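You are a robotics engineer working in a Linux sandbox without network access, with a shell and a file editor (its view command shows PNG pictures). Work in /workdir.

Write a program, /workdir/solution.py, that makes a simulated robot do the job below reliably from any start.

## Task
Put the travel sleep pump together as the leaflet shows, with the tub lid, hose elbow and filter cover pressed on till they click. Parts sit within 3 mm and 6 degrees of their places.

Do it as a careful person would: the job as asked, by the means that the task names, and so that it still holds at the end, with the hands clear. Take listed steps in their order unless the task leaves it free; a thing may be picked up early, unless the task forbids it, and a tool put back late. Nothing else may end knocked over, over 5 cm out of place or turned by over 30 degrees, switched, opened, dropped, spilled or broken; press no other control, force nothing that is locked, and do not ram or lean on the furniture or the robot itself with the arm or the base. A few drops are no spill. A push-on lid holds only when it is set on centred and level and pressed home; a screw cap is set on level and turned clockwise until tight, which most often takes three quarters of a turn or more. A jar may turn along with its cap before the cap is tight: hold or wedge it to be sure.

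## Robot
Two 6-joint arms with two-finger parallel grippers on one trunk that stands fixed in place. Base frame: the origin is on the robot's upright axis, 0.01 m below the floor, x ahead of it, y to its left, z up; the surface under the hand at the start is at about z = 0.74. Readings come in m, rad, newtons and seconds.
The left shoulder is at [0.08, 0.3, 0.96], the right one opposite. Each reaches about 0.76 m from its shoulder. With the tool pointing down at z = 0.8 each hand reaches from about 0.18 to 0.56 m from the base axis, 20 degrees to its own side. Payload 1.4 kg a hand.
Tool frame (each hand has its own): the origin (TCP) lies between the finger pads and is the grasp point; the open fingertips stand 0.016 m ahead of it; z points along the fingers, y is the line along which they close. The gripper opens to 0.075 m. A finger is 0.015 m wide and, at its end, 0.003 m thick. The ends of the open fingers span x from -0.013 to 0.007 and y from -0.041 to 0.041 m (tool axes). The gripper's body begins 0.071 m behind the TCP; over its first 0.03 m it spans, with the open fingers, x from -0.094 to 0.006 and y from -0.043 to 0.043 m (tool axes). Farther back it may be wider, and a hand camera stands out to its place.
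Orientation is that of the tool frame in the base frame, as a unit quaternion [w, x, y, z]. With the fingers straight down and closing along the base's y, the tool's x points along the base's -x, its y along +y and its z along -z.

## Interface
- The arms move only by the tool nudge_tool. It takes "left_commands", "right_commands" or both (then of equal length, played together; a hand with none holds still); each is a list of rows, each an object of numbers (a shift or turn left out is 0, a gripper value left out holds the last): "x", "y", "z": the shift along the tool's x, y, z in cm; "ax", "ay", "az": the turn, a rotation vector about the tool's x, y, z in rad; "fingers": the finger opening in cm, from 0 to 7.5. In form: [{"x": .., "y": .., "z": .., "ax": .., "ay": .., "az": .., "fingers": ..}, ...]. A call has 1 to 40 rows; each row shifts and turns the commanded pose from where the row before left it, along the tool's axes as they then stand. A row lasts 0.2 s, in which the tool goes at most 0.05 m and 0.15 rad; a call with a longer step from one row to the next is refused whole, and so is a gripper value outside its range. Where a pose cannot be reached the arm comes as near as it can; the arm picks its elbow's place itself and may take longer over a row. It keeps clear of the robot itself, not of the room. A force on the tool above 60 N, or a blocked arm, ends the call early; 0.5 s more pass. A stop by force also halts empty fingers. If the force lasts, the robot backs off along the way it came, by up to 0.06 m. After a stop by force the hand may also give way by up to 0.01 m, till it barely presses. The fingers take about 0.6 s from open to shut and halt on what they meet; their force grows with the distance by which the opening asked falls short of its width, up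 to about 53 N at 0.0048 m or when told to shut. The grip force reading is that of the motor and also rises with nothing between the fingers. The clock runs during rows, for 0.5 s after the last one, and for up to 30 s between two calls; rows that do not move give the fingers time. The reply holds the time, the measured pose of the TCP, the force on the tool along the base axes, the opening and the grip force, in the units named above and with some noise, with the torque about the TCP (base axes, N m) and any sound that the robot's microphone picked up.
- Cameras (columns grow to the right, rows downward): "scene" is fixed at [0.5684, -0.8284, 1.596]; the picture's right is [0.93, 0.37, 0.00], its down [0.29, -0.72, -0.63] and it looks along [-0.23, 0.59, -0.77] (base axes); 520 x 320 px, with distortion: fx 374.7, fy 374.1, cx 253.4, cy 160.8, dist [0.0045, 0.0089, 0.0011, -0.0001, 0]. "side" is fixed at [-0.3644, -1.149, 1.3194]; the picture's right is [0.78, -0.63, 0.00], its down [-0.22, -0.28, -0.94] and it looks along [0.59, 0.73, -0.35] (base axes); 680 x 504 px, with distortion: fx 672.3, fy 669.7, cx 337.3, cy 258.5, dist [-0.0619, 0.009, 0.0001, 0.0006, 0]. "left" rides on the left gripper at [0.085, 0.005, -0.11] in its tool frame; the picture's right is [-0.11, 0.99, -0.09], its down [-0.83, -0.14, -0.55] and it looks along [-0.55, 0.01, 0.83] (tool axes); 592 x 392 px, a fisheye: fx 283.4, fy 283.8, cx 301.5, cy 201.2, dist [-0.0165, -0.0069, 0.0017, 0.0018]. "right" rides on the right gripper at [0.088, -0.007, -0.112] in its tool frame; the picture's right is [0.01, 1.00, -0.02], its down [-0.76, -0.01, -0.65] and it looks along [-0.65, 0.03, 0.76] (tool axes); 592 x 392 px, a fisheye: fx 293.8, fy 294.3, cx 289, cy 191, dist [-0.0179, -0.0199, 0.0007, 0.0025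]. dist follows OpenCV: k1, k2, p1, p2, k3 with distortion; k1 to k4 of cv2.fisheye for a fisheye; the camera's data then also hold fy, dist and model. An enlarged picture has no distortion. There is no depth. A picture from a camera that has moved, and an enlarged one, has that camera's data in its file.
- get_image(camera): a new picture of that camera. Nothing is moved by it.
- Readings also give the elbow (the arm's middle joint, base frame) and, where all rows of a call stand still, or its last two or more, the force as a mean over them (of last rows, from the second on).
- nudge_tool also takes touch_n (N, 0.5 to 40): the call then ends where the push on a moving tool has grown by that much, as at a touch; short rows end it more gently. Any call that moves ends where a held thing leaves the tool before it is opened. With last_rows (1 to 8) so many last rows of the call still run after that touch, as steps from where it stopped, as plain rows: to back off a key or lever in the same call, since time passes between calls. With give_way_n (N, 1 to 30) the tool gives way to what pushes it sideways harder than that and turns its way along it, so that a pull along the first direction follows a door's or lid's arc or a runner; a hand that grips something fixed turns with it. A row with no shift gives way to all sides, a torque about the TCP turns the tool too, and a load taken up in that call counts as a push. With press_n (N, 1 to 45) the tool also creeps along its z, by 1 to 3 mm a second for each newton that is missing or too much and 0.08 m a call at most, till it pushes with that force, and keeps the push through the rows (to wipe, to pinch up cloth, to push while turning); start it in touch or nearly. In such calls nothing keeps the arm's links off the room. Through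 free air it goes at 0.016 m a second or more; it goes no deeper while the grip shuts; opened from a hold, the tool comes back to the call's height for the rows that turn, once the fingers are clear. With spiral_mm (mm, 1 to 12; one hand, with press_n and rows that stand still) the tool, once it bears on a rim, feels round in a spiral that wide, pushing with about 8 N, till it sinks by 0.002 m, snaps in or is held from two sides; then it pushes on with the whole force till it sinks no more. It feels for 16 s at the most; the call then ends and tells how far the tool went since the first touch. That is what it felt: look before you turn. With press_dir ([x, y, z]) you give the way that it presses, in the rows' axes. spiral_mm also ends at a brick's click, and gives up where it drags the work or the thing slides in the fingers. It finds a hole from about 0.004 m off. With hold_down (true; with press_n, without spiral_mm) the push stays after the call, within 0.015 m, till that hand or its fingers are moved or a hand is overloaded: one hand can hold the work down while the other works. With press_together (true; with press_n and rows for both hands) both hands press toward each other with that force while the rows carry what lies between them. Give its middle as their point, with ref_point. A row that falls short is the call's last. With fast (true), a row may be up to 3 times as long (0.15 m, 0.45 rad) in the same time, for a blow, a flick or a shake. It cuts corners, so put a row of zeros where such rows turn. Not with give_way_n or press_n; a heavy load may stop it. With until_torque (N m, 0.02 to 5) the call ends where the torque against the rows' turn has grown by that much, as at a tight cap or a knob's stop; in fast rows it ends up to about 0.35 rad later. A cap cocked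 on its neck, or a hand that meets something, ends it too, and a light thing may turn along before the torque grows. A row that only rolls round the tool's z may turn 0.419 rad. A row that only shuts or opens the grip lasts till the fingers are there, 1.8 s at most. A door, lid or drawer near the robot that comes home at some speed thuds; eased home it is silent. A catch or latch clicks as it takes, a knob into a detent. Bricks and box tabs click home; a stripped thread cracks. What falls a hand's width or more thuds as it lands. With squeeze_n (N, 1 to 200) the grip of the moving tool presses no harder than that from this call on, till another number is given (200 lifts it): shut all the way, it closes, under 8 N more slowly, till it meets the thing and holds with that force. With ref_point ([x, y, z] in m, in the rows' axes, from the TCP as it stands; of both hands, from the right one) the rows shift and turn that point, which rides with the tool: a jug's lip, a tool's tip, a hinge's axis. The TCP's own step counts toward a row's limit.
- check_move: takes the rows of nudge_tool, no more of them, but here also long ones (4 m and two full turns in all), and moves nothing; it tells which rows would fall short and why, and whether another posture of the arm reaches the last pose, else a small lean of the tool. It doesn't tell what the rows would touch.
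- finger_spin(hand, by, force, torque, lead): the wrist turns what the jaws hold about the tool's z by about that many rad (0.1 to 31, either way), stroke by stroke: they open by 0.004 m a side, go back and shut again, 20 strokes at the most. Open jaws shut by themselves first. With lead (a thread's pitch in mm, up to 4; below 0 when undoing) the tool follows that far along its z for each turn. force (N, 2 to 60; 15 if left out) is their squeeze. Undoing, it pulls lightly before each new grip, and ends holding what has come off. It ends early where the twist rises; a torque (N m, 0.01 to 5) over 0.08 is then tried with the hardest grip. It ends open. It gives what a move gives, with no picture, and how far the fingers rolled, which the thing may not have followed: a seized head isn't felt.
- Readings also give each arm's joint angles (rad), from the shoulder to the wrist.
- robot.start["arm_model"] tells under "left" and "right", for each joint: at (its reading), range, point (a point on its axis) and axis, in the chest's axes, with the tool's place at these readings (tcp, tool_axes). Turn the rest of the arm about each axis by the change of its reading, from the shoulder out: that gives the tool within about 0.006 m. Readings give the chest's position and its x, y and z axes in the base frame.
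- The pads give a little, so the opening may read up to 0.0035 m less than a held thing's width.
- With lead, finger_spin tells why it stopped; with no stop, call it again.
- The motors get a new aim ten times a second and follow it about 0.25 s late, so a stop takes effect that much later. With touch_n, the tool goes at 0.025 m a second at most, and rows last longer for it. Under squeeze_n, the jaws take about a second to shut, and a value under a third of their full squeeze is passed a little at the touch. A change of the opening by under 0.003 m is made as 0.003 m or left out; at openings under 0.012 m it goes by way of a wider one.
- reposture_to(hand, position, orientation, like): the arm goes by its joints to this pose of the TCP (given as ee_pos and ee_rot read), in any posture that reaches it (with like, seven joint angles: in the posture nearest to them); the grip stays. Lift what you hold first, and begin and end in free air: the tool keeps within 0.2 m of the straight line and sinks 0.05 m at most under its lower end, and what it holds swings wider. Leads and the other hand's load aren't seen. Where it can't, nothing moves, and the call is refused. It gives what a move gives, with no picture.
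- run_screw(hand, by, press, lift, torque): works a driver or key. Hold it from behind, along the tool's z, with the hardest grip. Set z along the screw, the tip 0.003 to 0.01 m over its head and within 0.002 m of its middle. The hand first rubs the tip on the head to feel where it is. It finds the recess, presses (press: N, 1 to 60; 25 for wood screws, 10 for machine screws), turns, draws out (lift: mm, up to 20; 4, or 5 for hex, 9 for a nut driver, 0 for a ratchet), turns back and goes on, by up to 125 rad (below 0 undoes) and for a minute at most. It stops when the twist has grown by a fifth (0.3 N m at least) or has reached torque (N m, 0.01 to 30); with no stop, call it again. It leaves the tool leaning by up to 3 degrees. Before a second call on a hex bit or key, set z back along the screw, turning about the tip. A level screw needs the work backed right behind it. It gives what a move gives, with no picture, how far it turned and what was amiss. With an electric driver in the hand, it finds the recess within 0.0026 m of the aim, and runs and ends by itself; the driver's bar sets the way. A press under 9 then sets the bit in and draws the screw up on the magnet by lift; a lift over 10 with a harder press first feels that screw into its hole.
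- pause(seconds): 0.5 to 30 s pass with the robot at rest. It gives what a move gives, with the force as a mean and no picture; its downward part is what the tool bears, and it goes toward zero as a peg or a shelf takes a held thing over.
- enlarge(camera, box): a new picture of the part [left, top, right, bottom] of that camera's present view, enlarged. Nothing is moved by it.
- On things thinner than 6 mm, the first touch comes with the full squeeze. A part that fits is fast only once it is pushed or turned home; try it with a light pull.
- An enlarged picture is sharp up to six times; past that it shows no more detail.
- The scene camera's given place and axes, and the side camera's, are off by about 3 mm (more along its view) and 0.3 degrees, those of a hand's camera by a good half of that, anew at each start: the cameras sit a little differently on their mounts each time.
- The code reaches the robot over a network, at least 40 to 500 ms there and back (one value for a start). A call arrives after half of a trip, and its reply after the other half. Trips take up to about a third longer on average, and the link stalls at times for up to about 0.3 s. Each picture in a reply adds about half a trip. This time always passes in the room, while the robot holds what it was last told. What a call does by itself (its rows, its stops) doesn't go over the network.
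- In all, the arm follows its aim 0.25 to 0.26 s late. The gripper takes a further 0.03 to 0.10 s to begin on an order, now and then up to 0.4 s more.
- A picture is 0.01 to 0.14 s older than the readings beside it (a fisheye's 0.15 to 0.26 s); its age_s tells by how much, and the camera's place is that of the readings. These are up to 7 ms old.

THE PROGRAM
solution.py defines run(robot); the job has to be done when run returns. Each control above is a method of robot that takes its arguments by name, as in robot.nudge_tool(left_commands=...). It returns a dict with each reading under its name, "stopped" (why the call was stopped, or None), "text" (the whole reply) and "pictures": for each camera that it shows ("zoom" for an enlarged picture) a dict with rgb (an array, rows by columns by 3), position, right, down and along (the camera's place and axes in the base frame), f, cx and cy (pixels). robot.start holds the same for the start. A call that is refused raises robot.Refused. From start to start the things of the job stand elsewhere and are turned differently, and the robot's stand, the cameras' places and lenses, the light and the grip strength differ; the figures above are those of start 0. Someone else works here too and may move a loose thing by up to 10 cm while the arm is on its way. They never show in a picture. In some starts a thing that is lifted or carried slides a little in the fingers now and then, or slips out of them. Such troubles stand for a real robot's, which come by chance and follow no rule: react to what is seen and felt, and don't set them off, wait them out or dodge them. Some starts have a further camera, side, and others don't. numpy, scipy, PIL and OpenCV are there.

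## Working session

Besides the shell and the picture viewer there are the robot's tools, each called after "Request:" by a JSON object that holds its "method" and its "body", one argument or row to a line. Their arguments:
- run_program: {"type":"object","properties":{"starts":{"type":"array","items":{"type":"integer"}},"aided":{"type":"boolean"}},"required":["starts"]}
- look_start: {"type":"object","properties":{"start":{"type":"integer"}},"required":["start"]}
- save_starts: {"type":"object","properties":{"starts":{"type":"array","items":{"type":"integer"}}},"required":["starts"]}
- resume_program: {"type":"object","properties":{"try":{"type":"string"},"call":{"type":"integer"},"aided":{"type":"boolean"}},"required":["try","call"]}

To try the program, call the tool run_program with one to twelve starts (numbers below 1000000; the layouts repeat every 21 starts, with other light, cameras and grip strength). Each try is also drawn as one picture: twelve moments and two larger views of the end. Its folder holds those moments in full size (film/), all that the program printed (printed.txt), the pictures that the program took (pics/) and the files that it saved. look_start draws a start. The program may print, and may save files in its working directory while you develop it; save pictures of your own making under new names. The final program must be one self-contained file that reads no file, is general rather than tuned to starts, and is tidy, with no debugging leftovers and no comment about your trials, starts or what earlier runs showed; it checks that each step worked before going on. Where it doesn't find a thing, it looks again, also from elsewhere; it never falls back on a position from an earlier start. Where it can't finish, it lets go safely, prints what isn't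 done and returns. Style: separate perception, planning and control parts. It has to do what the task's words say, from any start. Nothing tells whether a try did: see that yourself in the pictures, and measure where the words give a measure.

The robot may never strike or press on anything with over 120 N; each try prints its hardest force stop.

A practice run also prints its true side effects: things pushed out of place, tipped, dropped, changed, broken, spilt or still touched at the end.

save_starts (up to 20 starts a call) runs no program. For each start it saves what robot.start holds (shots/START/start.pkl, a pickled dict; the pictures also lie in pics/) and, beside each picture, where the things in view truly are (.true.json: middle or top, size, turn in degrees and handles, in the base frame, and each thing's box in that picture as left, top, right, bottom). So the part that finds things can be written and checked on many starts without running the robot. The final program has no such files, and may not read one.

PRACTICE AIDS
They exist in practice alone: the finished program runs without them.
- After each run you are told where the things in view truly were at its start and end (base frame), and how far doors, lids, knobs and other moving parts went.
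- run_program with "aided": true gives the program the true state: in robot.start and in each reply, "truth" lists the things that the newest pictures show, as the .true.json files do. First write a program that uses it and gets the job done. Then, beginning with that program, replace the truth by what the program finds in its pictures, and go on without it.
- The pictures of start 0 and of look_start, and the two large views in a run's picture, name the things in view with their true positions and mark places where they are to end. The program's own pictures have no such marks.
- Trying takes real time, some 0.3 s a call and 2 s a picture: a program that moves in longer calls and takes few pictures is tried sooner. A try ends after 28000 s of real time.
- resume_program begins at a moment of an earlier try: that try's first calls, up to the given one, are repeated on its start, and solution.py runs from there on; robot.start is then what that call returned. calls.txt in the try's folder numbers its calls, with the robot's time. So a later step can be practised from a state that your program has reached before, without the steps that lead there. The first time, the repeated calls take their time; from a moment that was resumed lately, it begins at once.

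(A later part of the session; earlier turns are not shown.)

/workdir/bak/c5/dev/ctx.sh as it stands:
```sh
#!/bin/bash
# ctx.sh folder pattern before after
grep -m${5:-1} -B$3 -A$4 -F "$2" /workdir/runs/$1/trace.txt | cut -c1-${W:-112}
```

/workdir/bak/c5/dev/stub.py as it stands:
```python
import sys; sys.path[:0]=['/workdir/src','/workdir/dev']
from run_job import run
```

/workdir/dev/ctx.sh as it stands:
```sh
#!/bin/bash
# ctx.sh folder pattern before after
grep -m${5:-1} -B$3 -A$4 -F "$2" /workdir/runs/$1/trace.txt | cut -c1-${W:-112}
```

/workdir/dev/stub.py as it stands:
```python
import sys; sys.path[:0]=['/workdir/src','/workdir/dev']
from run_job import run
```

View /workdir/runs/029_start50/film.png

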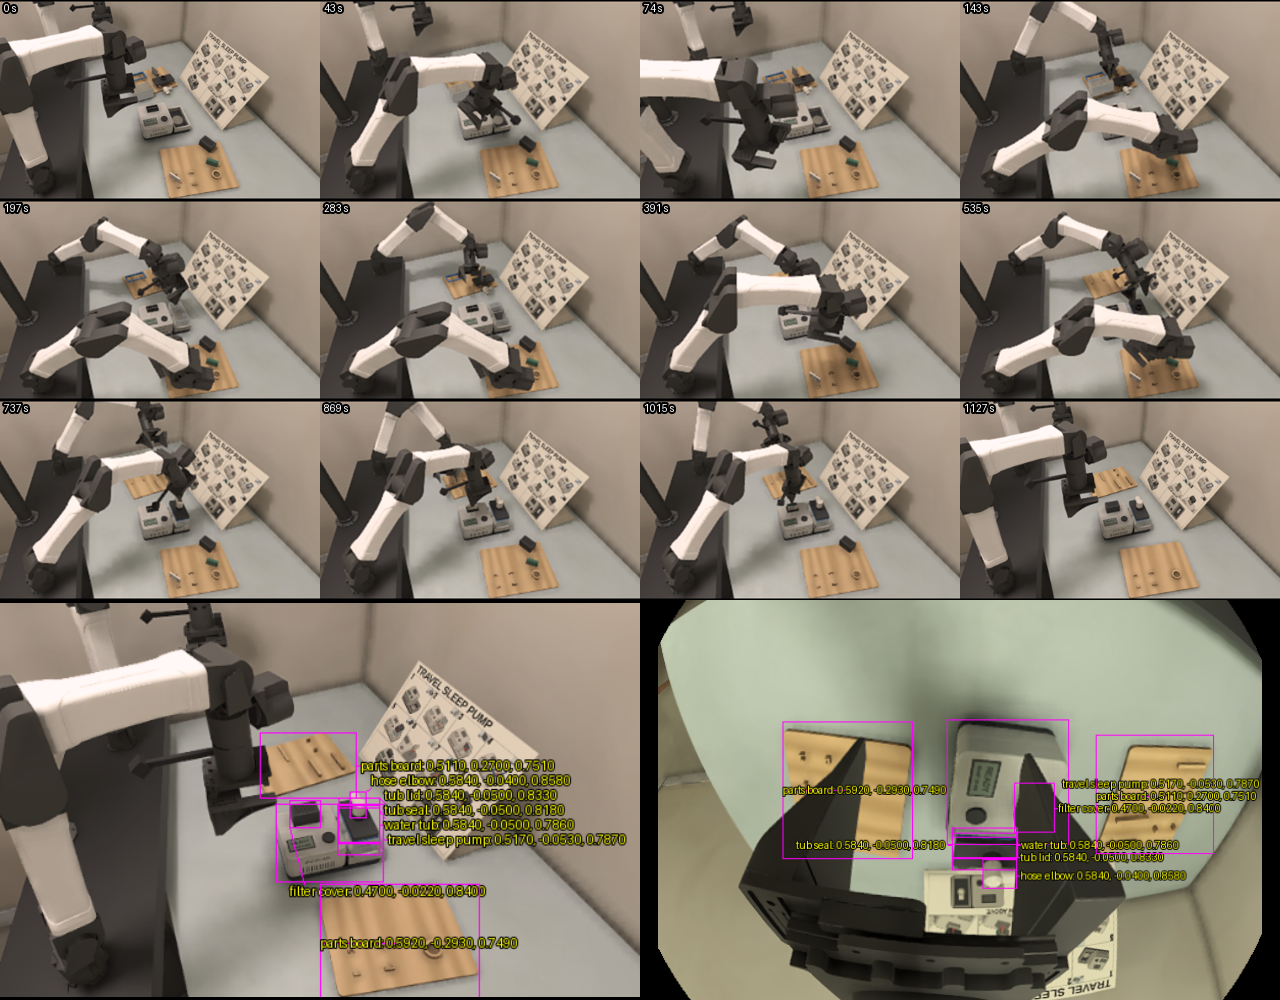

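```bash
cd /workdir && cp solution.py bak/solution_029.py && cp dev/stub.py solution.py; grep -E "^(##|==)" runs/028_start47/trace.txt | cut -c1-150 | head -60
```

```text
== step water tub call 59 cpu 50
## route tub L3(41,41)3.2 short 0.0 tcp [-9.7 54.  54.4]
== step water tub call 102 cpu 52
## misfit [-0.3 0.1 -0.3|0.1 0.1 0.1]
## HOME water tub
== step baffle call 107 cpu 53
## route baff L3(18,17)1.7 short 0.0 tcp [ 4.1  0.  41.3]
== step baffle call 168 cpu 59
## misfit [1.4 -1.0 -3.7|1.4 -0.1 0.1]
## push baff
== step baffle call 189 cpu 60
## misfit [0.1 0.8 -3.4|2.4 -2.0 0.8]
## push baff
== step baffle call 210 cpu 60
## misfit [-0.3 4.5 -4.2|6.9 -2.4 1.1]
## misfit [-0.3 4.5 -4.2|6.9 -2.5 1.1]
## push baff
== step baffle call 232 cpu 61
## misfit [0.2 4.3 -0.5|5.1 -2.0 0.6]
## misfit [0.2 4.3 -0.4|5.2 -2.0 0.6]
## push baff
== step baffle call 257 cpu 61
## misfit [-0.4 0.9 0.7|0.6 -0.8 0.1]
## HOME baffle
== step tub seal call 263 cpu 62
## route seal L7(28,28)4.4 short 3.0 tcp [-25.2  14.6  19.4]
== step tub seal call 293 cpu 65
## misfit [0.1 0.2 1.5|1.1 -1.1 -0.1]
## HOME tub seal
== step tub lid call 299 cpu 65
## route lid L57(14,14)2.5 short 0.0 tcp [ 0.   3.4 27. ]
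== step tub lid call 344 cpu 70
## misfit [0.2 0.3 -1.1|0.1 -0.0 -0.1]
## HOME tub lid
== step hose elbow call 351 cpu 71
## route elbo R47(21,21)4.1+L47(-33,57)2.8 short 0.0 tcp [11.7 10.1 20.9]
== step hose elbow call 386 cpu 90
## route elbo L47(-35,55)2.9 short 0.0 tcp [ 8.2 10.1 31.8]
== step hose elbow call 435 cpu 96
## misfit [-0.8 0.4 -0.2|-0.0 0.3 -0.2]
## HOME hose elbow
== step pleated filter call 442 cpu 96
## route plea R6(26,26)2.1 short 0.0 tcp [ 3.9  0.  33.3]
== step pleated filter call 484 cpu 102
## misfit [0.3 -0.2 0.6|0.4 0.2 0.2]
## HOME pleated filter
== step coarse filter call 490 cpu 102
## route coar R43(20,20)2.6 short 0.0 tcp [ 0.   6.7 31.1]
== step coarse filter call 537 cpu 107
## misfit [-0.1 0.3 0.2|-0.3 -0.0 0.3]
## HOME coarse filter
== step filter cover call 543 cpu 107
## route cove R36(16,16)1.8 short 0.0 tcp [ 2.5  0.  22.4]
== step filter cover call 646 cpu 115
## misfit [0.1 -0.0 -0.7|0.1 0.0 -0.1]
## HOME filter cover
```

```bash
cd /workdir && awk '/== step baffle call 107/,/== step tub seal call 263/' runs/028_start47/trace.txt | grep -vE "settle<|travel<|set_fingers<" | cut -c1-130 | sed -n 1,100p; cat dev/mont.py
```

```text
== step baffle call 107 cpu 53
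## route baff L3(18,17)1.7 short 0.0 tcp [ 4.1  0.  41.3]
  fit28 left baffle sup 0.85 shown 1.00 [1.0 2.1 1.2|1.3 0.2 1.7] r0.05 c0.72 
  fit29 scene baffle sup 0.71 shown 0.35 [1.4 -1.3 -0.9|-0.3 -0.4 0.1] r0.16 c0.64 
  fit30 left baffle sup 0.84 shown 1.00 [0.0 -0.7 0.2|0.1 0.2 -0.2] r0.05 c0.70 
  fit31 scene baffle sup 0.71 shown 0.36 [0.2 -0.2 -0.2|0.3 0.3 -0.2] r0.13 c0.66 
t215 l rise<pick z90.2 e(-0 1 -3) F(1 -1 -2) o2.7 
  fit32 left baffle sup 0.89 shown 0.60 [-0.1 0.0 -0.4|-0.2 -0.1 -0.2] r0.05 c0.64 
  fit33 left pump sup 0.75 shown 0.32 [-0.6 -0.9 -0.6|0.0 0.1 -0.2] r0.13 c1.00 
  fit34 right pump sup 0.81 shown 0.40 [2.0 0.0 -0.7|0.0 0.1 -0.1] r0.17 c1.00 
  fit35 left baffle sup 0.76 shown 0.57 [0.0 0.6 -0.5|1.4 -0.2 -0.1] r0.03 c0.87 
  fit36 right baffle sup 0.88 shown 0.58 [0.0 -0.4 -0.1|-0.8 0.2 0.2] r0.08 c0.99 
  fit37 scene baffle sup 0.79 shown 0.25 [1.3 2.3 -2.1|-0.8 0.0 -0.1] r0.07 c0.95 
  fit38 left pump sup 0.68 shown 0.32 [1.2 1.0 0.3|-0.1 -0.1 0.3] r0.10 c1.00 
  fit39 right pump sup 0.81 shown 0.42 [0.0 -0.0 -0.1|0.0 0.0 -0.1] r0.18 c1.00 
  fit40 left baffle sup 0.73 shown 0.62 [0.0 -0.5 0.2|-0.3 -0.0 0.1] r0.04 c0.83 
  fit41 right baffle sup 0.89 shown 0.58 [-0.0 -0.5 -0.5|0.0 0.1 0.1] r0.08 c0.99 
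  fit42 scene baffle sup 0.71 shown 0.35 [2.5 2.8 -3.3|-0.3 0.3 -0.6] r0.04 c0.97 
t237 l lower<place z115.2 e(-1 1 -0) F(5 -1 -1) o2.7 seat[0.7 1.3 54.3|0.0 -0.0 0.1]
t238 l lower<place z113.3 e(-1 -0 0) F(-4 1 0) o2.7 seat[-0.9 1.0 52.4|0.1 0.0 -0.0]
t239 l lower<place z111.6 e(-1 0 1) F(-4 0 0) o2.7 seat[-0.0 0.8 50.8|0.2 0.1 -0.0]
t241 l lower<place z109.4 e(-1 -0 1) F(-0 -0 3) o2.7 seat[-0.6 -0.1 48.5|0.1 0.0 0.1]
t242 l lower<place z107.3 e(-1 -1 2) F(0 0 1) o2.7 seat[-0.7 -0.2 46.4|-0.1 0.0 0.2]
t244 l lower<place z103.8 e(-2 0 0) F(1 -0 0) o2.7 seat[0.7 1.3 42.9|0.2 -0.0 0.1]
t245 l lower<place z100.8 e(-1 0 -0) F(-6 1 1) o2.7 seat[0.1 -0.2 39.9|-0.1 0.0 -0.1]
t246 l lower<place z99.1 e(-1 0 1) F(-2 1 1) o2.7 seat[0.2 -0.2 38.2|-0.1 0.0 -0.1]
t248 l lower<place z97.5 e(-1 0 2) F(1 0 2) o2.7 seat[0.3 0.1 36.6|-0.1 0.0 -0.1]
t249 l lower<place z94.4 e(-1 0 1) F(0 -0 1) o2.7 seat[0.1 0.6 33.5|-0.1 0.0 -0.1]
t250 l lower<place z91.8 e(-1 0 1) F(0 -0 1) o2.7 seat[-0.2 0.2 30.9|-0.1 0.0 0.0]
t252 l lower<place z89.8 e(-0 0 1) F(-2 -0 2) o2.7 seat[-0.1 -0.6 28.9|-0.3 0.0 0.0]
t253 l lower<place z86.7 e(-0 -0 1) F(-1 0 2) o2.7 seat[-0.1 -0.2 25.9|0.2 -0.1 -0.0]
t254 l lower<place z84.9 e(-0 -0 2) F(0 0 1) o2.7 seat[-0.4 -0.2 24.1|0.1 -0.1 0.0]
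t256 l lower<place z81.7 e(-0 0 1) F(1 -1 0) o2.7 seat[0.5 0.3 20.8|0.2 -0.2 0.1]
t257 l lower<place z79.9 e(-1 0 1) F(0 -1 2) o2.7 seat[0.4 0.6 19.0|0.1 -0.0 -0.0]
t258 l lower<place z76.2 e(-0 1 0) F(-2 0 1) o2.7 seat[0.2 0.0 15.3|-0.0 0.1 0.0]
t260 l lower<place z75.7 e(-1 0 2) F(1 -0 2) o2.7 seat[-0.1 0.2 14.8|-0.0 0.1 0.0]
t261 l lower<place z73.3 e(-1 0 2) F(-0 1 1) o2.7 seat[-0.2 0.2 12.4|-0.1 0.1 -0.0]
t263 l lower<place z69.5 e(-1 0 1) F(-4 1 1) o2.7 seat[-0.2 0.3 8.6|0.1 0.0 0.0]
t264 l lower<place z67.3 e(-0 0 1) F(-1 -1 1) o2.7 seat[-0.1 -0.3 6.4|-0.1 0.0 0.0]
t265 l lower<place z64.6 e(-1 -0 1) F(-1 -0 1) o2.7 seat[-0.2 0.1 3.7|-0.1 0.0 0.0]
t267 l lower<place z61.5 e(-1 1 1) F(-2 -0 1) o2.7 seat[0.6 0.4 0.7|0.0 -0.0 0.2]
t268 l lower<place z60.5 e(-1 0 1) F(-1 1 1) o2.7 seat[-0.3 0.1 -0.4|-0.0 0.1 0.0]
t269 l rest<let_go z60.8 e(0 0 0) F(0 0 1) o2.7 seat[-0.2 0.0 -0.1|-0.1 0.0 0.0]
t273 l rise<let_go z104.5 e(-0 0 -1) F(0 0 -2) o12.9 
== step baffle call 168 cpu 59
  fit43 left pump sup 0.68 shown 0.47 [-0.1 -0.0 -0.2|-0.0 -0.1 0.1] r0.13 c1.00 
  fit44 right pump sup 0.82 shown 0.41 [-0.1 -0.0 0.3|0.0 0.1 -0.1] r0.18 c1.00 
  fit45 left baffle sup 0.61 shown 0.51 [2.2 0.1 -1.8|0.0 2.2 0.0] r-0.05 c1.00 
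  fit46 right baffle sup 0.72 shown 0.47 [-1.1 1.5 -0.3|0.4 -1.0 -0.0] r0.00 c1.00 
  fit47 scene baffle sup 0.60 shown 0.44 [-1.5 0.5 -2.1|-0.2 0.3 0.1] r-0.00 c1.00 
## misfit [1.4 -1.0 -3.7|1.4 -0.1 0.1]
  fit48 left pump sup 0.71 shown 0.46 [0.1 -0.4 -0.8|0.5 0.4 -0.1] r0.19 c1.00 
t293 l lower<push z86.2 e(-1 0 2) F(3 -1 6) o0.0 
t294 l lower<push z85.7 e(-1 1 4) F(4 -2 10) o0.0 
t296 l press<push z84.8 e(2 -0 6) F(-1 0 12) o0.0 
t297 l press<push z84.9 e(4 -1 6) F(2 -2 12) o0.0 
t298 l press<push z84.7 e(-0 2 5) F(-2 1 12) o0.0 
t299 l press<push z85.1 e(3 1 5) F(-4 2 9) o0.0 
t300 l press<push z86.5 e(-0 0 2) F(4 -1 4) o0.0 
t302 l push<g z89.4 e(-1 1 -1) F(-0 0 -1) o0.0 
t304 l rise<push z117.2 e(0 0 -2) F(-0 0 -2) o0.0 
## push baff
== step baffle call 189 cpu 60
  fit49 left pump sup 0.77 shown 0.47 [0.8 0.9 0.8|0.1 0.2 0.1] r0.26 c1.00 
  fit50 right pump sup 0.87 shown 0.32 [1.0 -0.5 0.8|-0.2 -0.2 -0.1] r0.18 c1.00 
  fit51 left baffle sup 0.69 shown 0.58 [-1.8 -2.3 0.1|2.2 2.0 0.7] r0.00 c1.00 
## misfit [0.1 0.8 -3.4|2.4 -2.0 0.8]
  fit52 left pump sup 0.78 shown 0.40 [-1.1 -1.2 -0.3|0.0 0.2 -0.3] r0.24 c1.00 
t322 l lower<push z85.6 e(0 2 1) F(2 -1 5) o0.0 
t323 l lower<push z85.4 e(0 2 4) F(-0 0 6) o0.0 
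t324 l lower<push z84.7 e(0 3 5) F(-1 0 10) o0.0 
t326 l press<push z84.2 e(3 1 6) F(0 -0 12) o0.0 
t327 l press<push z84.2 e(4 1 7) F(1 0 13) o0.0 
t328 l press<push z83.9 e(3 1 8) F(2 -1 16) o0.0 
t329 l press<push z84.0 e(-1 2 7) F(0 -2 16) o0.0 
t330 l press<push z84.2 e(-2 4 6) F(-3 1 13) o0.0 
t332 l press<push z85.9 e(0 2 1) F(3 -1 5) o0.0 
t333 l push<g z89.0 e(-0 -0 -2) F(1 -1 -2) o0.0 
t335 l rise<push z116.6 e(-0 0 -2) F(-0 0 -3) o0.0 
## push baff
== step baffle call 210 cpu 60
  fit53 left pump sup 0.78 shown 0.47 [0.9 0.1 0.4|-0.1 -0.2 0.1] r0.27 c1.00 
  fit54 right pump sup 0.86 shown 0.49 [2.5 -1.6 -0.1|-0.2 -0.1 -0.1] r0.28 c1.00 
  fit55 left baffle sup 0.73 shown 0.55 [-1.8 -0.9 -1.7|0.7 4.8 0.4] r0.01 c1.00 
  fit56 right baffle sup 0.64 shown 0.26 [-0.8 -0.0 0.8|-0.7 1.9 -0.1] r0.01 c1.00 
## misfit [-0.3 4.5 -4.2|6.9 -2.4 1.1]
  fit57 left pump sup 0.76 shown 0.51 [0.3 2.0 -0.7|0.2 0.1 0.3] r0.22 c1.00 
## misfit [-0.3 4.5 -4.2|6.9 -2.5 1.1]
t354 l lower<push z85.4 e(-0 -0 2) F(-3 1 7) o0.0 
t355 l lower<push z85.1 e(0 0 4) F(-4 0 9) o0.0 
t357 l press<push z85.0 e(3 -1 6) F(-1 0 11) o0.0 
t358 l press<push z84.5 e(5 -2 8) F(2 -2 14) o0.0 
t359 l press<push z83.9 e(1 1 8) F(1 -1 17) o0.0 
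t360 l press<push z83.6 e(0 2 9) F(-3 2 19) o0.0 
t362 l press<push z83.7 e(7 -2 10) F(2 -1 19) o0.0 
t364 l press<push z83.6 e(3 -0 9) F(-0 -1 20) o0.0 
t365 l press<push z86.0 e(1 0 1) F(-5 2 4) o0.0 
t366 l push<g z89.0 e(0 -1 -1) F(-0 1 -2) o0.0 
t369 l rise<push z116.2 e(0 -0 -3) F(0 -0 -2) o0.0 
## push baff
import sys,cv2,numpy as np
def mont(ims,cols,out=None,scale=1):
    ims=[cv2.imread(i) if isinstance(i,str) else i for i in ims]
    h=max(i.shape[0] for i in ims);w=max(i.shape[1] for i in ims)
    ims=[cv2.copyMakeBorder(i,0,h-i.shape[0],0,w-i.shape[1],cv2.BORDER_CONSTANT) for i in ims]
    while len(ims)%cols: ims.append(ims[0]*0)
    m=np.vstack([np.hstack(ims[i:i+cols]) for i in range(0,len(ims),cols)])
    if scale!=1:m=cv2.resize(m,None,fx=scale,fy=scale,interpolation=cv2.INTER_CUBIC if scale>1 else cv2.INTER_AREA)
    if out: cv2.imwrite(out,m)
    return m
if __name__=='__main__':
    mont(sys.argv[4:],int(sys.argv[2]),sys.argv[1],float(sys.argv[3]))
```

```bash
cd /workdir/runs/028_start47/ov && python ../../../dev/mont.py /workdir/view/a.jpg 4 1 45.jpg 46.jpg 47.jpg 51.jpg 55.jpg 56.jpg 35.jpg 36.jpg
```

```text
(no output)
```

View /workdir/view/a.jpg

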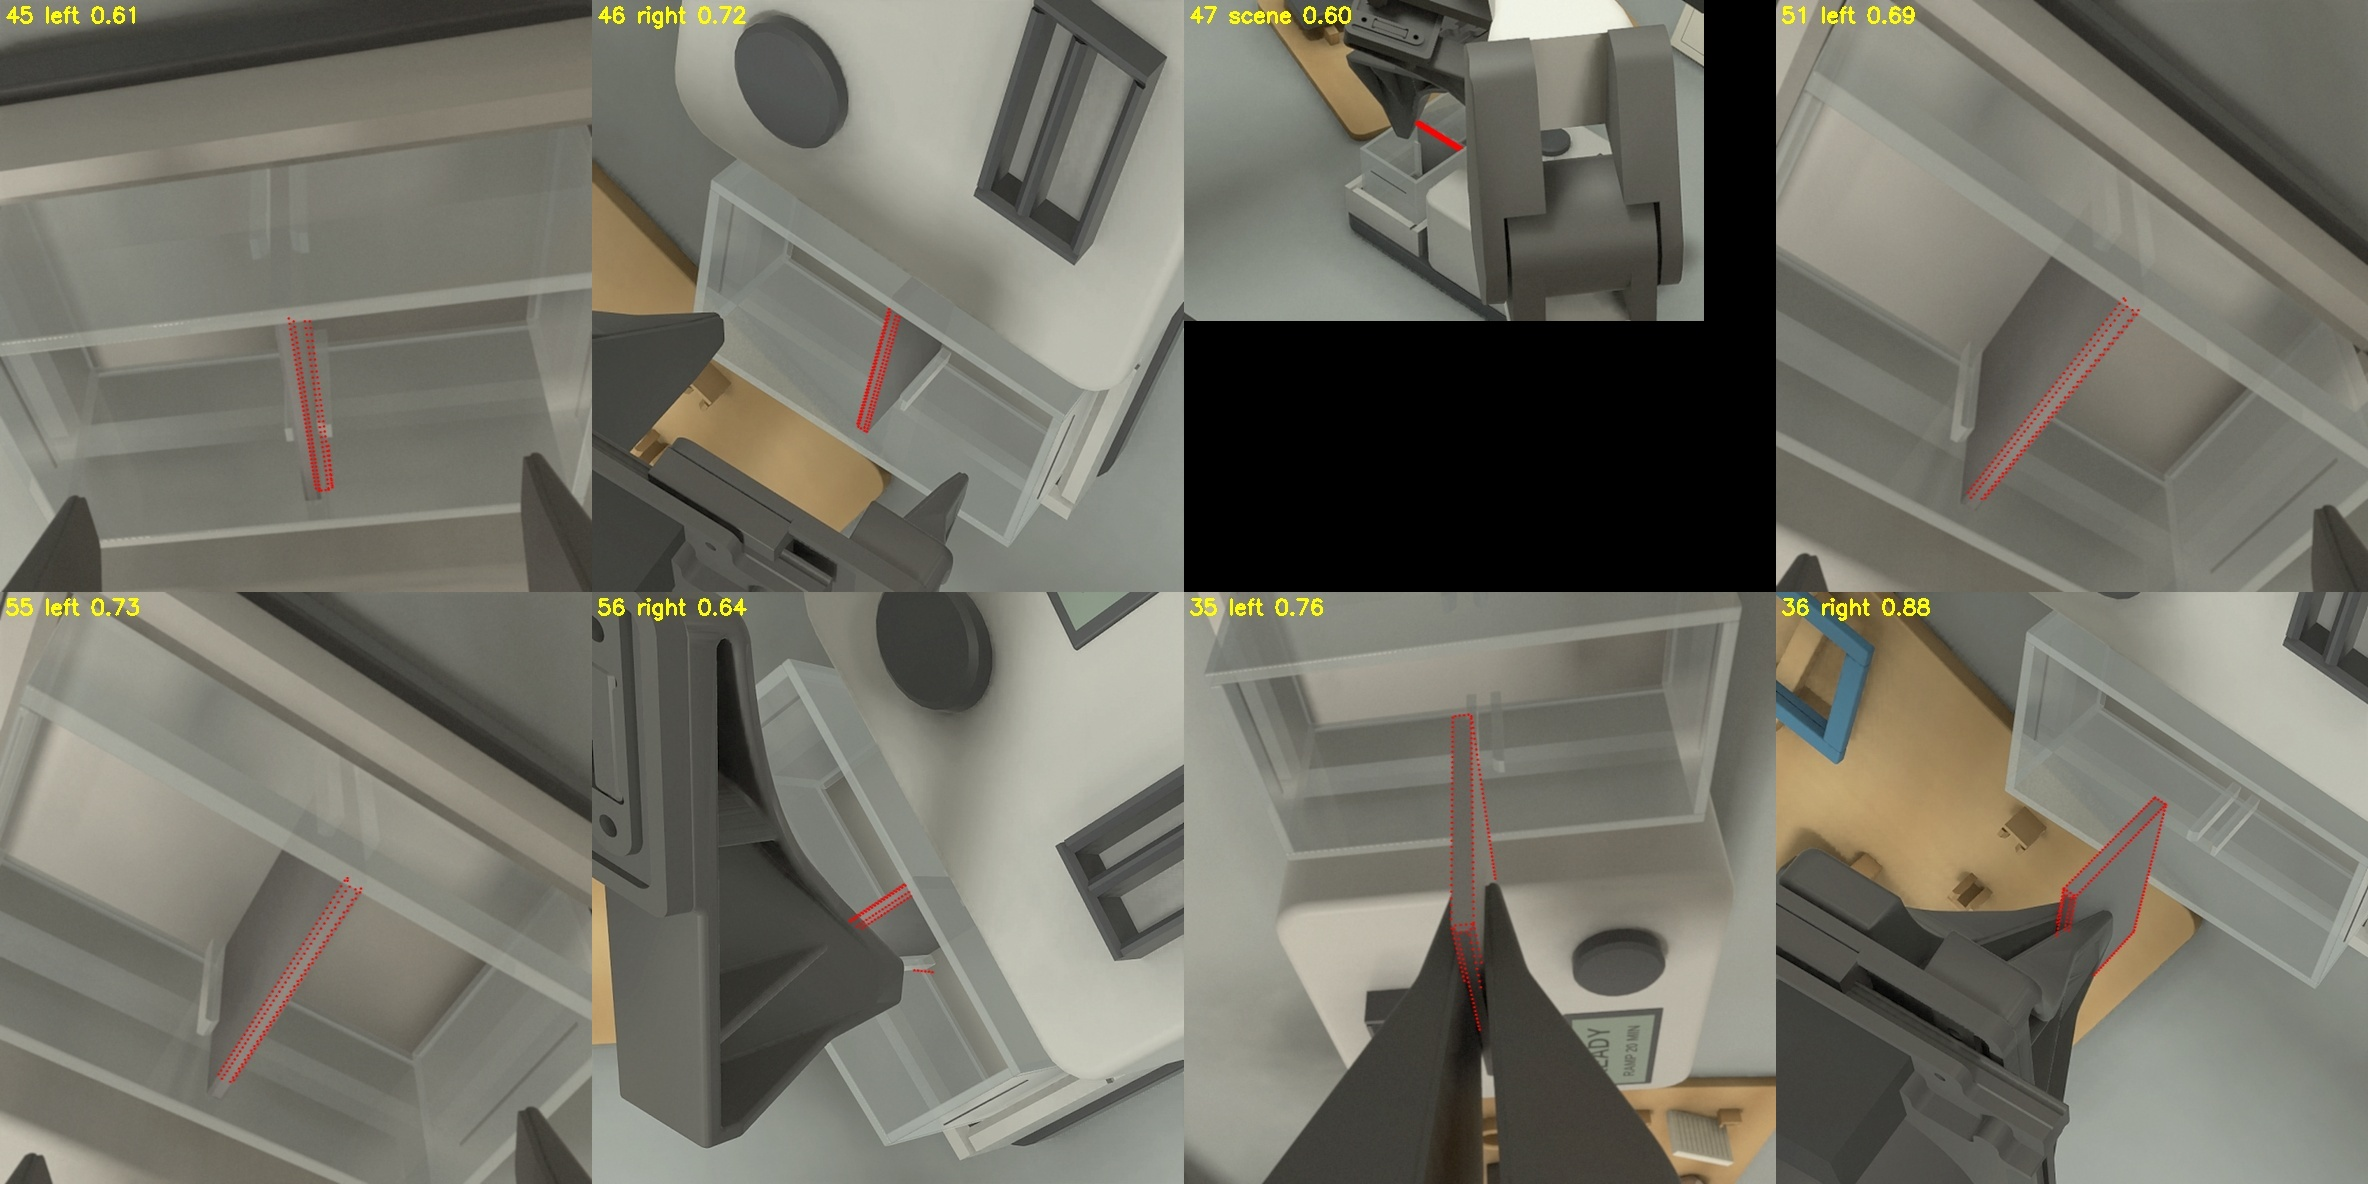

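```bash
cd /workdir; for s in 44 46 48; do echo "-- $s"; grep -E "^## (misfit|push|HOME|!)" runs/028_start$s/trace.txt | cut -c4-60 | tr '\n' ';' | sed 's/misfit //g'; echo; done; W=125 dev/ctx.sh 028_start48 "[170]" 12 14
```

```text
-- 44
[-0.0 -0.5 -0.1|-0.1 0.0 0.1];HOME water tub;[0.7 -2.9 0.8|-2.5 0.4 0.5];[0.7 -3.0 0.8|-2.5 0.4 0.5];push baff;[-0.1 -0.6 0.2|0.1 0.2 0.1];HOME baffle;[0.3 0.6 2.7|0.2 -0.0 -0.1];[0.3 0.7 2.7|0.2 -0.0 -0.1];push seal;[0.0 0.3 1.4|0.1 2.5 0.2];HOME tub seal;[-0.2 0.4 -0.8|-0.1 -0.3 -0.2];HOME tub lid;[-0.1 0.0 -0.8|-0.3 0.2 -1.1];HOME hose elbow;[-0.4 0.5 0.0|0.3 0.0 -0.1];HOME pleated filter;[0.4 -0.9 5.9|-1.7 0.0 -0.6];[0.5 -0.7 6.0|-1.7 0.1 -0.6];push coar;[0.1 -0.5 2.9|-5.8 2.4 -0.0];[0.1 -0.5 3.0|-5.8 2.4 0.0];push coar;[0.2 -0.4 -0.1|-0.9 0.2 -0.1];HOME coarse filter;[0.2 0.3 0.2|-0.2 -0.1 0.1];[0.2 0.2 0.2|-0.2 -0.1 0.0];push cove;[-0.1 -0.2 -0.4|-0.2 -0.0 0.1];HOME filter cover;
-- 46
[0.7 0.5 -0.4|0.1 -0.2 -0.1];HOME water tub;[-0.2 0.3 0.4|0.4 -0.4 -0.1];HOME baffle;[-0.1 0.2 2.0|0.3 0.2 0.2];[-0.1 0.2 1.9|0.3 0.2 0.2];push seal;[0.3 0.2 1.2|0.1 -2.8 0.2];HOME tub seal;[0.1 -0.6 -1.4|-0.3 -0.2 0.1];HOME tub lid;[-0.4 -0.6 -0.4|-0.2 -0.1 -0.2];HOME hose elbow;[-0.0 -0.3 0.1|-0.5 0.1 0.4];HOME pleated filter;[0.3 -0.1 0.3|-0.1 -0.1 0.6];HOME coarse filter;[-0.1 0.0 -0.7|0.1 -0.1 0.2];HOME filter cover;
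-- 48
[-0.2 0.4 -0.0|0.0 -0.0 -0.0];HOME water tub;! [170] the baffle is not where it was;[6.6 -3.8 7.5|1.8 -2.8 -1.4];[-1.1 0.4 2.1|0.1 1.6 0.8];push baff;[-0.0 0.6 1.8|1.7 0.5 0.8];[0.0 0.6 1.8|1.7 0.5 0.8];push baff;[-0.1 0.7 0.2|0.2 -0.0 0.3];HOME baffle;[1.3 0.5 2.6|0.0 -0.5 -0.1];push seal;[0.2 0.5 1.1|0.4 2.8 -0.1];HOME tub seal;[3.8 -0.1 1.6|0.1 -4.5 -0.2];push lid;[3.0 -0.4 1.8|0.2 -3.5 -0.5];[3.0 -0.5 1.9|0.2 -3.5 -0.5];push lid;[0.6 -0.1 -0.8|0.2 0.2 -0.1];HOME tub lid;[0.0 -0.3 -0.2|-0.0 0.1 -0.0];HOME hose elbow;[0.1 -0.0 2.2|-0.2 0.5 0.0];[0.1 -0.0 2.3|-0.2 0.5 0.0];push plea;[0.4 0.1 0.1|-0.1 0.2 -0.2];HOME pleated filter;[0.1 -0.0 2.1|0.4 -0.1 -0.2];[0.2 0.1 2.0|0.5 -0.1 -0.2];push coar;[0.1 0.2 0.1|0.2 0.2 -0.1];HOME coarse filter;[-0.1 -0.0 -0.3|-0.2 0.1 -0.0];HOME filter cover;
t229 r lower<place z95.7 e(0 0 2) F(-0 0 2) o47.8 seat[-0.5 0.5 23.1|0.0 0.0 0.1]
t231 r lower<place z94.5 e(1 -0 1) F(0 -1 1) o47.8 seat[-0.3 0.7 21.9|0.0 0.0 0.1]
t232 r rest<let_go z94.9 e(0 0 0) F(1 -0 0) o47.8 seat[-0.4 0.6 22.3|0.0 0.0 0.1]
t233 r set_fingers<let_go z95.0 e(-0 0 0) F(-1 -0 0) o54.9 
t236 r rise<let_go z137.3 e(-1 -0 -3) F(0 0 -2) o54.9 
== step baffle call 164 cpu 64
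t237 r set_fingers<inspect z137.9 e(-0 -0 -2) F(-2 -0 -1) o74.9 
  fit52 left pump sup 0.79 shown 0.55 [-0.0 0.1 0.1|0.2 0.0 0.1] r0.24 c1.00 
  fit53 right pump sup 0.68 shown 0.65 [-0.5 0.1 0.6|0.0 0.0 -0.1] r0.10 c1.00 
  fit54 scene pump sup 0.79 shown 0.65 [-0.1 0.1 -0.3|0.0 0.1 0.0] r0.23 c1.00 
  fit55 left baffle sup 0.43 shown 0.76 [0.8 2.2 -7.2|-3.7 0.8 -1.2] r-0.14 c1.00 REJECT
  fit56 right baffle sup 0.39 shown 0.99 [0.9 -0.7 7.0|-5.4 -1.8 0.7] r-0.24 c1.00 REJECT
## ! [170] the baffle is not where it was
t241 r rise<back_off z168.2 e(-1 -0 -2) F(1 0 -2) o74.9 
t246 l travel<view z156.3 e(-1 -0 0) F(0 1 1) o74.9 
  fit57 left pump sup 0.77 shown 0.68 [-2.5 -1.1 -1.4|0.1 0.3 -0.4] r0.21 c1.00 
  fit58 left baffle sup 0.61 shown 0.89 [-7.9 2.7 -14.1|-2.9 1.8 -1.5] r-0.09 c1.00 
  fit59 left pump sup 0.76 shown 0.67 [0.0 -0.1 -0.0|0.0 0.0 -0.0] r0.20 c1.00 
  fit60 left baffle sup 0.62 shown 0.89 [0.7 -0.3 -0.8|0.1 0.1 -0.1] r-0.09 c1.00 
== step baffle call 176 cpu 65
  fit61 left pump sup 0.76 shown 0.67 [0.0 -0.0 -0.0|0.0 -0.0 -0.0] r0.20 c1.00 
  fit62 right pump sup 0.72 shown 0.66 [-0.1 0.5 0.5|0.1 0.1 0.0] r0.16 c1.00 
  fit63 scene pump sup 0.81 shown 0.65 [-0.0 0.2 -0.3|0.0 0.0 0.1] r0.25 c1.00 
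  fit64 left baffle sup 0.61 shown 0.88 [0.3 -0.1 -0.4|0.0 0.0 -0.0] r-0.09 c1.00 
  fit65 right baffle sup 0.37 shown 0.87 [3.5 -0.2 -2.0|-0.0 -1.2 0.6] r-0.26 c1.00 REJECT
  fit66 scene baffle sup 0.35 shown 0.92 [-1.9 1.4 2.2|-0.5 -0.3 -0.1] r-0.18 c1.00 REJECT
## misfit [6.6 -3.8 7.5|1.8 -2.8 -1.4]
```

```bash
cd /workdir && awk '/== step tub lid/,/HOME tub lid/' runs/028_start48/trace.txt | grep -E "press|lower|##|lid sup" | cut -c1-125 | tail -62; awk '/== step filter cover/,/HOME filter cover/' runs/028_start47/trace.txt | grep -E "press|lower|##|cover sup| place" | cut -c1-125 | head -50
```

```text
  fit118 scene tub lid sup 0.82 shown 0.29 [0.4 -0.2 -0.9|-0.3 -0.0 -0.1] r0.25 c1.00 
  fit121 right tub lid sup 0.71 shown 0.71 [-0.3 -0.3 0.1|0.2 -0.0 0.3] r0.06 c0.83 
  fit122 left tub lid sup 0.78 shown 0.44 [0.2 0.8 -0.6|-0.5 0.4 -0.1] r0.24 c1.00 
  fit123 scene tub lid sup 0.72 shown 0.37 [0.1 0.8 0.9|-0.3 0.2 -0.3] r0.04 c1.00 
  fit127 right tub lid sup 0.69 shown 0.71 [-0.2 -0.2 0.0|0.2 -0.0 0.2] r0.06 c0.95 
  fit128 left tub lid sup 0.71 shown 0.42 [0.0 -0.0 0.1|-0.2 0.4 -0.3] r0.16 c1.00 
  fit129 scene tub lid sup 0.66 shown 0.38 [-0.3 0.2 0.4|-0.2 0.4 -0.1] r0.08 c1.00 
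t496 r lower<place z114.2 e(-2 0 0) F(0 0 0) o26.8 seat[0.2 0.3 6.5|0.1 -0.0 0.1]
t497 r lower<place z112.2 e(-2 1 1) F(-0 -0 4) o26.8 seat[0.4 0.4 4.5|-0.1 -0.1 0.1]
t499 r lower<place z111.6 e(1 1 3) F(-1 1 3) o26.8 seat[3.4 -0.3 4.0|-0.2 -0.9 -0.1]
t500 r lower<place z111.3 e(3 2 4) F(-1 -2 3) o26.8 seat[3.9 -0.0 3.7|-0.1 -0.9 -0.2]
t502 r press<place z110.2 e(14 13 16) F(0 2 6) o26.8 seat[1.7 0.7 2.5|0.1 -0.3 -0.1]
t505 r press<place z106.9 e(21 17 22) F(0 -1 8) o26.8 seat[-1.6 1.9 -0.9|0.0 0.5 0.2]
t507 r press<place z103.0 e(31 28 32) F(-1 -1 18) o26.8 seat[-4.9 0.7 -4.8|0.0 1.0 0.4]
t510 r press<place z101.2 e(39 36 37) F(-2 -3 21) o26.8 seat[-6.2 0.3 -6.7|-0.2 1.6 0.1]
t512 r press<place z95.7 e(49 47 41) F(-1 1 24) o26.8 seat[-8.6 -1.8 -12.3|-0.3 2.5 0.2]
t514 r press<place z92.3 e(59 56 49) F(1 1 34) o26.8 seat[-11.2 -1.3 -15.6|-0.4 2.8 0.2]
t516 r press<place z91.9 e(63 58 50) F(-1 -1 34) o26.8 seat[-11.4 -1.3 -16.0|-0.4 2.8 0.2]
t517 r press<place z91.7 e(65 61 51) F(-2 -1 34) o26.8 seat[-11.5 -1.5 -16.3|-0.4 2.9 0.3]
t522 r press<place z108.6 e(0 1 2) F(-3 -6 2) o26.8 seat[2.0 0.2 0.9|-0.0 -0.5 -0.4]
  fit133 left tub lid sup 0.81 shown 0.57 [0.7 -0.1 0.3|1.6 -4.0 0.1] r0.20 c1.00 
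  fit134 right tub lid sup 0.85 shown 0.62 [0.4 0.0 0.3|0.3 0.4 0.3] r0.18 c1.00 
  fit135 scene tub lid sup 0.72 shown 0.44 [-0.1 0.4 0.2|0.5 0.3 0.0] r0.12 c1.00 
## misfit [3.8 -0.1 1.6|0.1 -4.5 -0.2]
t550 l lower<push z108.0 e(-1 -1 -1) F(-1 1 1) o41.1 
t551 l lower<push z107.3 e(-2 -1 1) F(-3 3 4) o41.1 
t552 l lower<push z106.8 e(-2 -0 3) F(-2 1 7) o41.1 
t554 l press<push z106.3 e(1 -3 5) F(3 -2 13) o41.1 
t556 l press<push z106.0 e(-4 0 6) F(2 -1 16) o41.1 
t557 l press<push z105.4 e(-7 2 7) F(1 -1 17) o41.1 
t558 l press<push z104.7 e(-7 2 10) F(1 -1 22) o41.1 
t559 l press<push z103.9 e(-8 3 11) F(-4 2 26) o41.1 
t561 l press<push z101.3 e(0 -3 13) F(-2 1 27) o41.1 
t563 l press<push z97.7 e(5 -7 15) F(1 -1 30) o41.1 
t565 l press<push z96.5 e(5 -7 19) F(-0 -1 38) o41.1 
t566 l press<push z96.0 e(7 -7 22) F(-1 -0 40) o41.1 
t567 l press<push z94.9 e(10 -9 25) F(4 -4 50) o41.1 
t570 l press<push z95.2 e(-2 -1 23) F(-3 2 46) o41.1 
t571 l press<push z95.1 e(5 -6 24) F(-3 3 46) o41.1 
t574 l press<push z107.8 e(-1 -1 1) F(-1 0 6) o41.1 
## push lid
  fit140 left tub lid sup 0.65 shown 0.65 [-0.5 -1.0 0.4|0.2 0.5 0.0] r0.08 c1.00 
  fit141 right tub lid sup 0.84 shown 0.58 [0.2 1.1 -0.8|-0.6 0.8 -0.4] r0.30 c1.00 
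  fit142 scene tub lid sup 0.81 shown 0.45 [-0.1 0.9 -0.7|-0.5 -0.1 -0.3] r0.24 c1.00 
## misfit [3.0 -0.4 1.8|0.2 -3.5 -0.5]
## misfit [3.0 -0.5 1.9|0.2 -3.5 -0.5]
t594 l lower<push z108.6 e(-1 -1 -0) F(1 -0 2) o41.1 
t595 l lower<push z106.9 e(-1 -0 1) F(2 -1 7) o41.1 
t596 l lower<push z105.7 e(-3 -1 2) F(-4 4 8) o41.1 
t598 l lower<push z105.1 e(-3 -1 4) F(-4 2 11) o41.1 
t599 l press<push z104.3 e(1 -4 6) F(-3 2 14) o41.1 
t601 l press<push z104.4 e(6 -10 8) F(-1 2 14) o41.1 
t603 l press<push z103.1 e(10 -13 10) F(1 -1 20) o41.1 
t604 l press<push z102.3 e(8 -12 11) F(1 -1 21) o41.1 
t605 l press<push z100.3 e(8 -11 12) F(-0 1 24) o41.1  heard: snap
t607 l press<push z105.2 e(-3 -1 0) F(2 -2 5) o41.1 
## push lid
  fit147 left tub lid sup 0.82 shown 0.64 [-1.6 -0.4 -2.6|-1.6 3.3 0.6] r0.22 c1.00 
  fit148 right tub lid sup 0.84 shown 0.62 [0.1 0.3 -0.2|0.0 0.2 -0.1] r0.24 c1.00 
  fit149 scene tub lid sup 0.82 shown 0.49 [-0.0 0.4 -0.1|0.1 0.1 -0.2] r0.25 c1.00 
## misfit [0.6 -0.1 -0.8|0.2 0.2 -0.1]
## HOME tub lid
## route cove R36(16,16)1.8 short 0.0 tcp [ 2.5  0.  22.4]
  fit185 right filter cover sup 0.97 shown 1.00 [-0.5 1.0 -1.3|0.2 0.2 0.1] r0.32 c0.92 
  fit186 scene filter cover sup 0.88 shown 0.55 [1.5 0.5 -1.0|0.2 -0.1 -0.1] r0.33 c0.99 
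  fit187 right filter cover sup 0.96 shown 1.00 [-0.2 0.4 0.3|0.0 0.1 0.1] r0.32 c0.95 
  fit188 scene filter cover sup 0.81 shown 0.42 [0.9 0.5 -1.4|0.1 0.0 -0.2] r0.27 c0.96 
  fit189 right filter cover sup 0.92 shown 1.00 [0.1 -0.5 0.5|-0.0 -0.3 0.2] r0.22 c1.00 
  fit190 scene filter cover sup 0.92 shown 0.25 [1.0 0.2 -1.3|0.3 0.2 0.1] r0.41 c1.00 
  fit194 right filter cover sup 0.92 shown 1.00 [0.0 0.3 -2.9|1.8 -0.1 -0.1] r0.25 c1.00 
  fit195 left filter cover sup 0.87 shown 0.57 [-0.0 0.4 -0.4|-0.1 0.1 0.2] r0.23 c0.98 
  fit199 right filter cover sup 0.91 shown 1.00 [-0.0 0.0 -0.1|0.2 -0.1 -0.1] r0.25 c1.00 
  fit200 left filter cover sup 0.80 shown 0.43 [-0.0 0.1 0.1|0.0 0.2 -0.1] r0.12 c0.93 
t889 r lower<place z137.1 e(-1 -1 -1) F(4 4 1) o35.0 seat[0.8 -0.6 30.8|-0.2 -0.1 0.0]
t890 r lower<place z135.0 e(-1 -0 -0) F(-1 -2 -0) o35.0 seat[0.0 -0.6 28.7|-0.1 -0.0 0.0]
t892 r lower<place z130.6 e(-2 -1 -2) F(5 5 1) o35.0 seat[0.6 -0.6 24.3|0.1 -0.3 -0.0]
t893 r lower<place z129.1 e(-1 0 -1) F(2 2 0) o35.0 seat[-0.7 0.1 22.9|0.4 -0.0 0.1]
t895 r lower<place z126.7 e(-1 -1 -0) F(0 0 0) o35.0 seat[0.6 0.4 20.4|-0.1 0.1 -0.2]
t896 r lower<place z126.0 e(-0 0 2) F(-0 -0 2) o35.0 seat[-0.9 0.4 19.8|0.0 0.1 0.0]
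t897 r lower<place z121.3 e(-1 -1 -1) F(2 3 1) o35.0 seat[1.4 -0.5 15.0|-0.1 -0.2 -0.1]
t899 r lower<place z119.9 e(-1 -2 1) F(3 2 1) o35.0 seat[0.9 -0.2 13.6|-0.0 -0.1 -0.1]
t900 r lower<place z117.8 e(-0 -1 1) F(3 3 4) o35.0 seat[-0.4 0.3 11.5|0.1 0.1 0.0]
t902 r lower<place z117.5 e(-0 -0 3) F(6 5 6) o35.0 seat[-0.4 0.1 11.2|0.0 0.1 -0.1]
t904 r place<_carry z140.6 e(-0 -0 -1) F(-2 -2 -1) o35.0 seat[-0.4 0.1 34.3|-0.0 0.1 -0.0]
  fit204 right filter cover sup 0.91 shown 1.00 [-0.0 0.0 -0.1|-0.0 -0.1 -0.0] r0.24 c1.00 
  fit205 left filter cover sup 0.87 shown 0.39 [-0.0 0.3 0.1|-0.1 0.4 -0.1] r0.28 c0.92 
t917 r lower<place z135.0 e(-1 -1 -2) F(5 6 -0) o35.0 seat[0.3 -0.4 28.7|0.1 -0.0 0.0]
t918 r lower<place z134.9 e(-0 -0 1) F(1 2 1) o35.0 seat[-1.2 0.4 28.6|0.2 0.2 0.2]
t920 r lower<place z132.6 e(-0 -0 1) F(1 2 1) o35.0 seat[-0.3 0.3 26.3|0.1 -0.0 0.0]
t921 r lower<place z128.0 e(-1 -0 -1) F(2 4 0) o35.0 seat[0.1 -0.5 21.6|0.0 -0.1 0.1]
t922 r lower<place z126.5 e(-1 -0 0) F(2 3 0) o35.0 seat[0.2 -0.1 20.1|0.0 0.1 0.0]
t924 r lower<place z124.9 e(-0 -0 1) F(-4 -4 -0) o35.0 seat[0.1 0.4 18.5|0.0 0.1 0.0]
t925 r lower<place z120.1 e(-1 -1 -1) F(4 3 -0) o35.0 seat[0.9 -0.4 13.8|-0.1 -0.2 0.0]
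t926 r lower<place z118.9 e(-1 -0 0) F(3 4 -1) o35.0 seat[-0.2 -0.6 12.5|0.0 -0.1 0.1]
t928 r lower<place z117.9 e(-0 -0 2) F(-2 -1 2) o35.0 seat[-0.2 0.5 11.6|0.1 0.1 0.0]
t929 r lower<place z117.0 e(-0 -0 4) F(6 6 8) o35.0 seat[-0.1 0.1 10.7|0.2 0.1 0.0]
t932 r place<_carry z142.9 e(1 -0 1) F(-3 -4 -0) o35.0 seat[-0.2 0.8 36.5|0.1 0.2 0.0]
  fit209 right filter cover sup 0.92 shown 1.00 [0.0 -0.1 0.0|-0.0 -0.2 -0.0] r0.24 c1.00 
  fit210 left filter cover sup 0.84 shown 0.42 [-0.2 0.5 0.3|-0.1 0.7 -0.1] r0.23 c0.92 
t944 r lower<place z133.3 e(-1 -1 -2) F(1 0 -0) o35.0 seat[1.3 -0.9 27.0|-0.1 -0.1 0.0]
t946 r lower<place z131.8 e(-1 -1 -1) F(3 3 0) o35.0 seat[0.2 -0.3 25.4|-0.0 -0.0 0.2]
t947 r lower<place z129.9 e(-1 -1 -1) F(1 -1 0) o35.0 seat[-0.2 -0.2 23.6|-0.0 0.1 0.2]
t948 r lower<place z128.6 e(-0 -1 1) F(-4 -4 -0) o35.0 seat[-0.0 0.4 22.3|-0.0 0.1 0.0]
t950 r lower<place z125.7 e(-1 -0 0) F(0 0 -0) o35.0 seat[-0.1 -0.4 19.4|-0.0 -0.0 0.0]
t951 r lower<place z121.9 e(-1 -0 -1) F(3 2 1) o35.0 seat[-0.1 -0.9 15.6|-0.0 -0.0 0.0]
t952 r lower<place z121.1 e(-1 0 1) F(0 0 1) o35.0 seat[-0.6 0.1 14.8|-0.0 0.1 -0.1]
t954 r lower<place z117.1 e(-1 -0 -1) F(-1 -0 -1) o35.0 seat[0.3 -0.3 10.7|-0.1 -0.1 -0.1]
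t955 r lower<place z115.1 e(-0 -0 0) F(2 2 1) o35.0 seat[0.2 0.3 8.7|-0.0 -0.0 -0.1]
t956 r lower<place z114.4 e(-0 -0 2) F(-1 0 2) o35.0 seat[0.1 0.2 8.0|-0.0 -0.0 -0.1]
t958 r lower<place z110.4 e(-0 0 0) F(-1 -2 -1) o35.0 seat[-0.4 0.2 4.0|-0.1 0.1 0.0]
t959 r lower<place z109.1 e(-0 -0 2) F(1 2 2) o35.0 seat[0.2 0.1 2.8|-0.1 0.1 -0.1]
t960 r lower<place z106.5 e(-1 -1 1) F(4 5 4) o35.0 seat[0.5 -0.7 0.2|-0.2 -0.0 -0.1]
```

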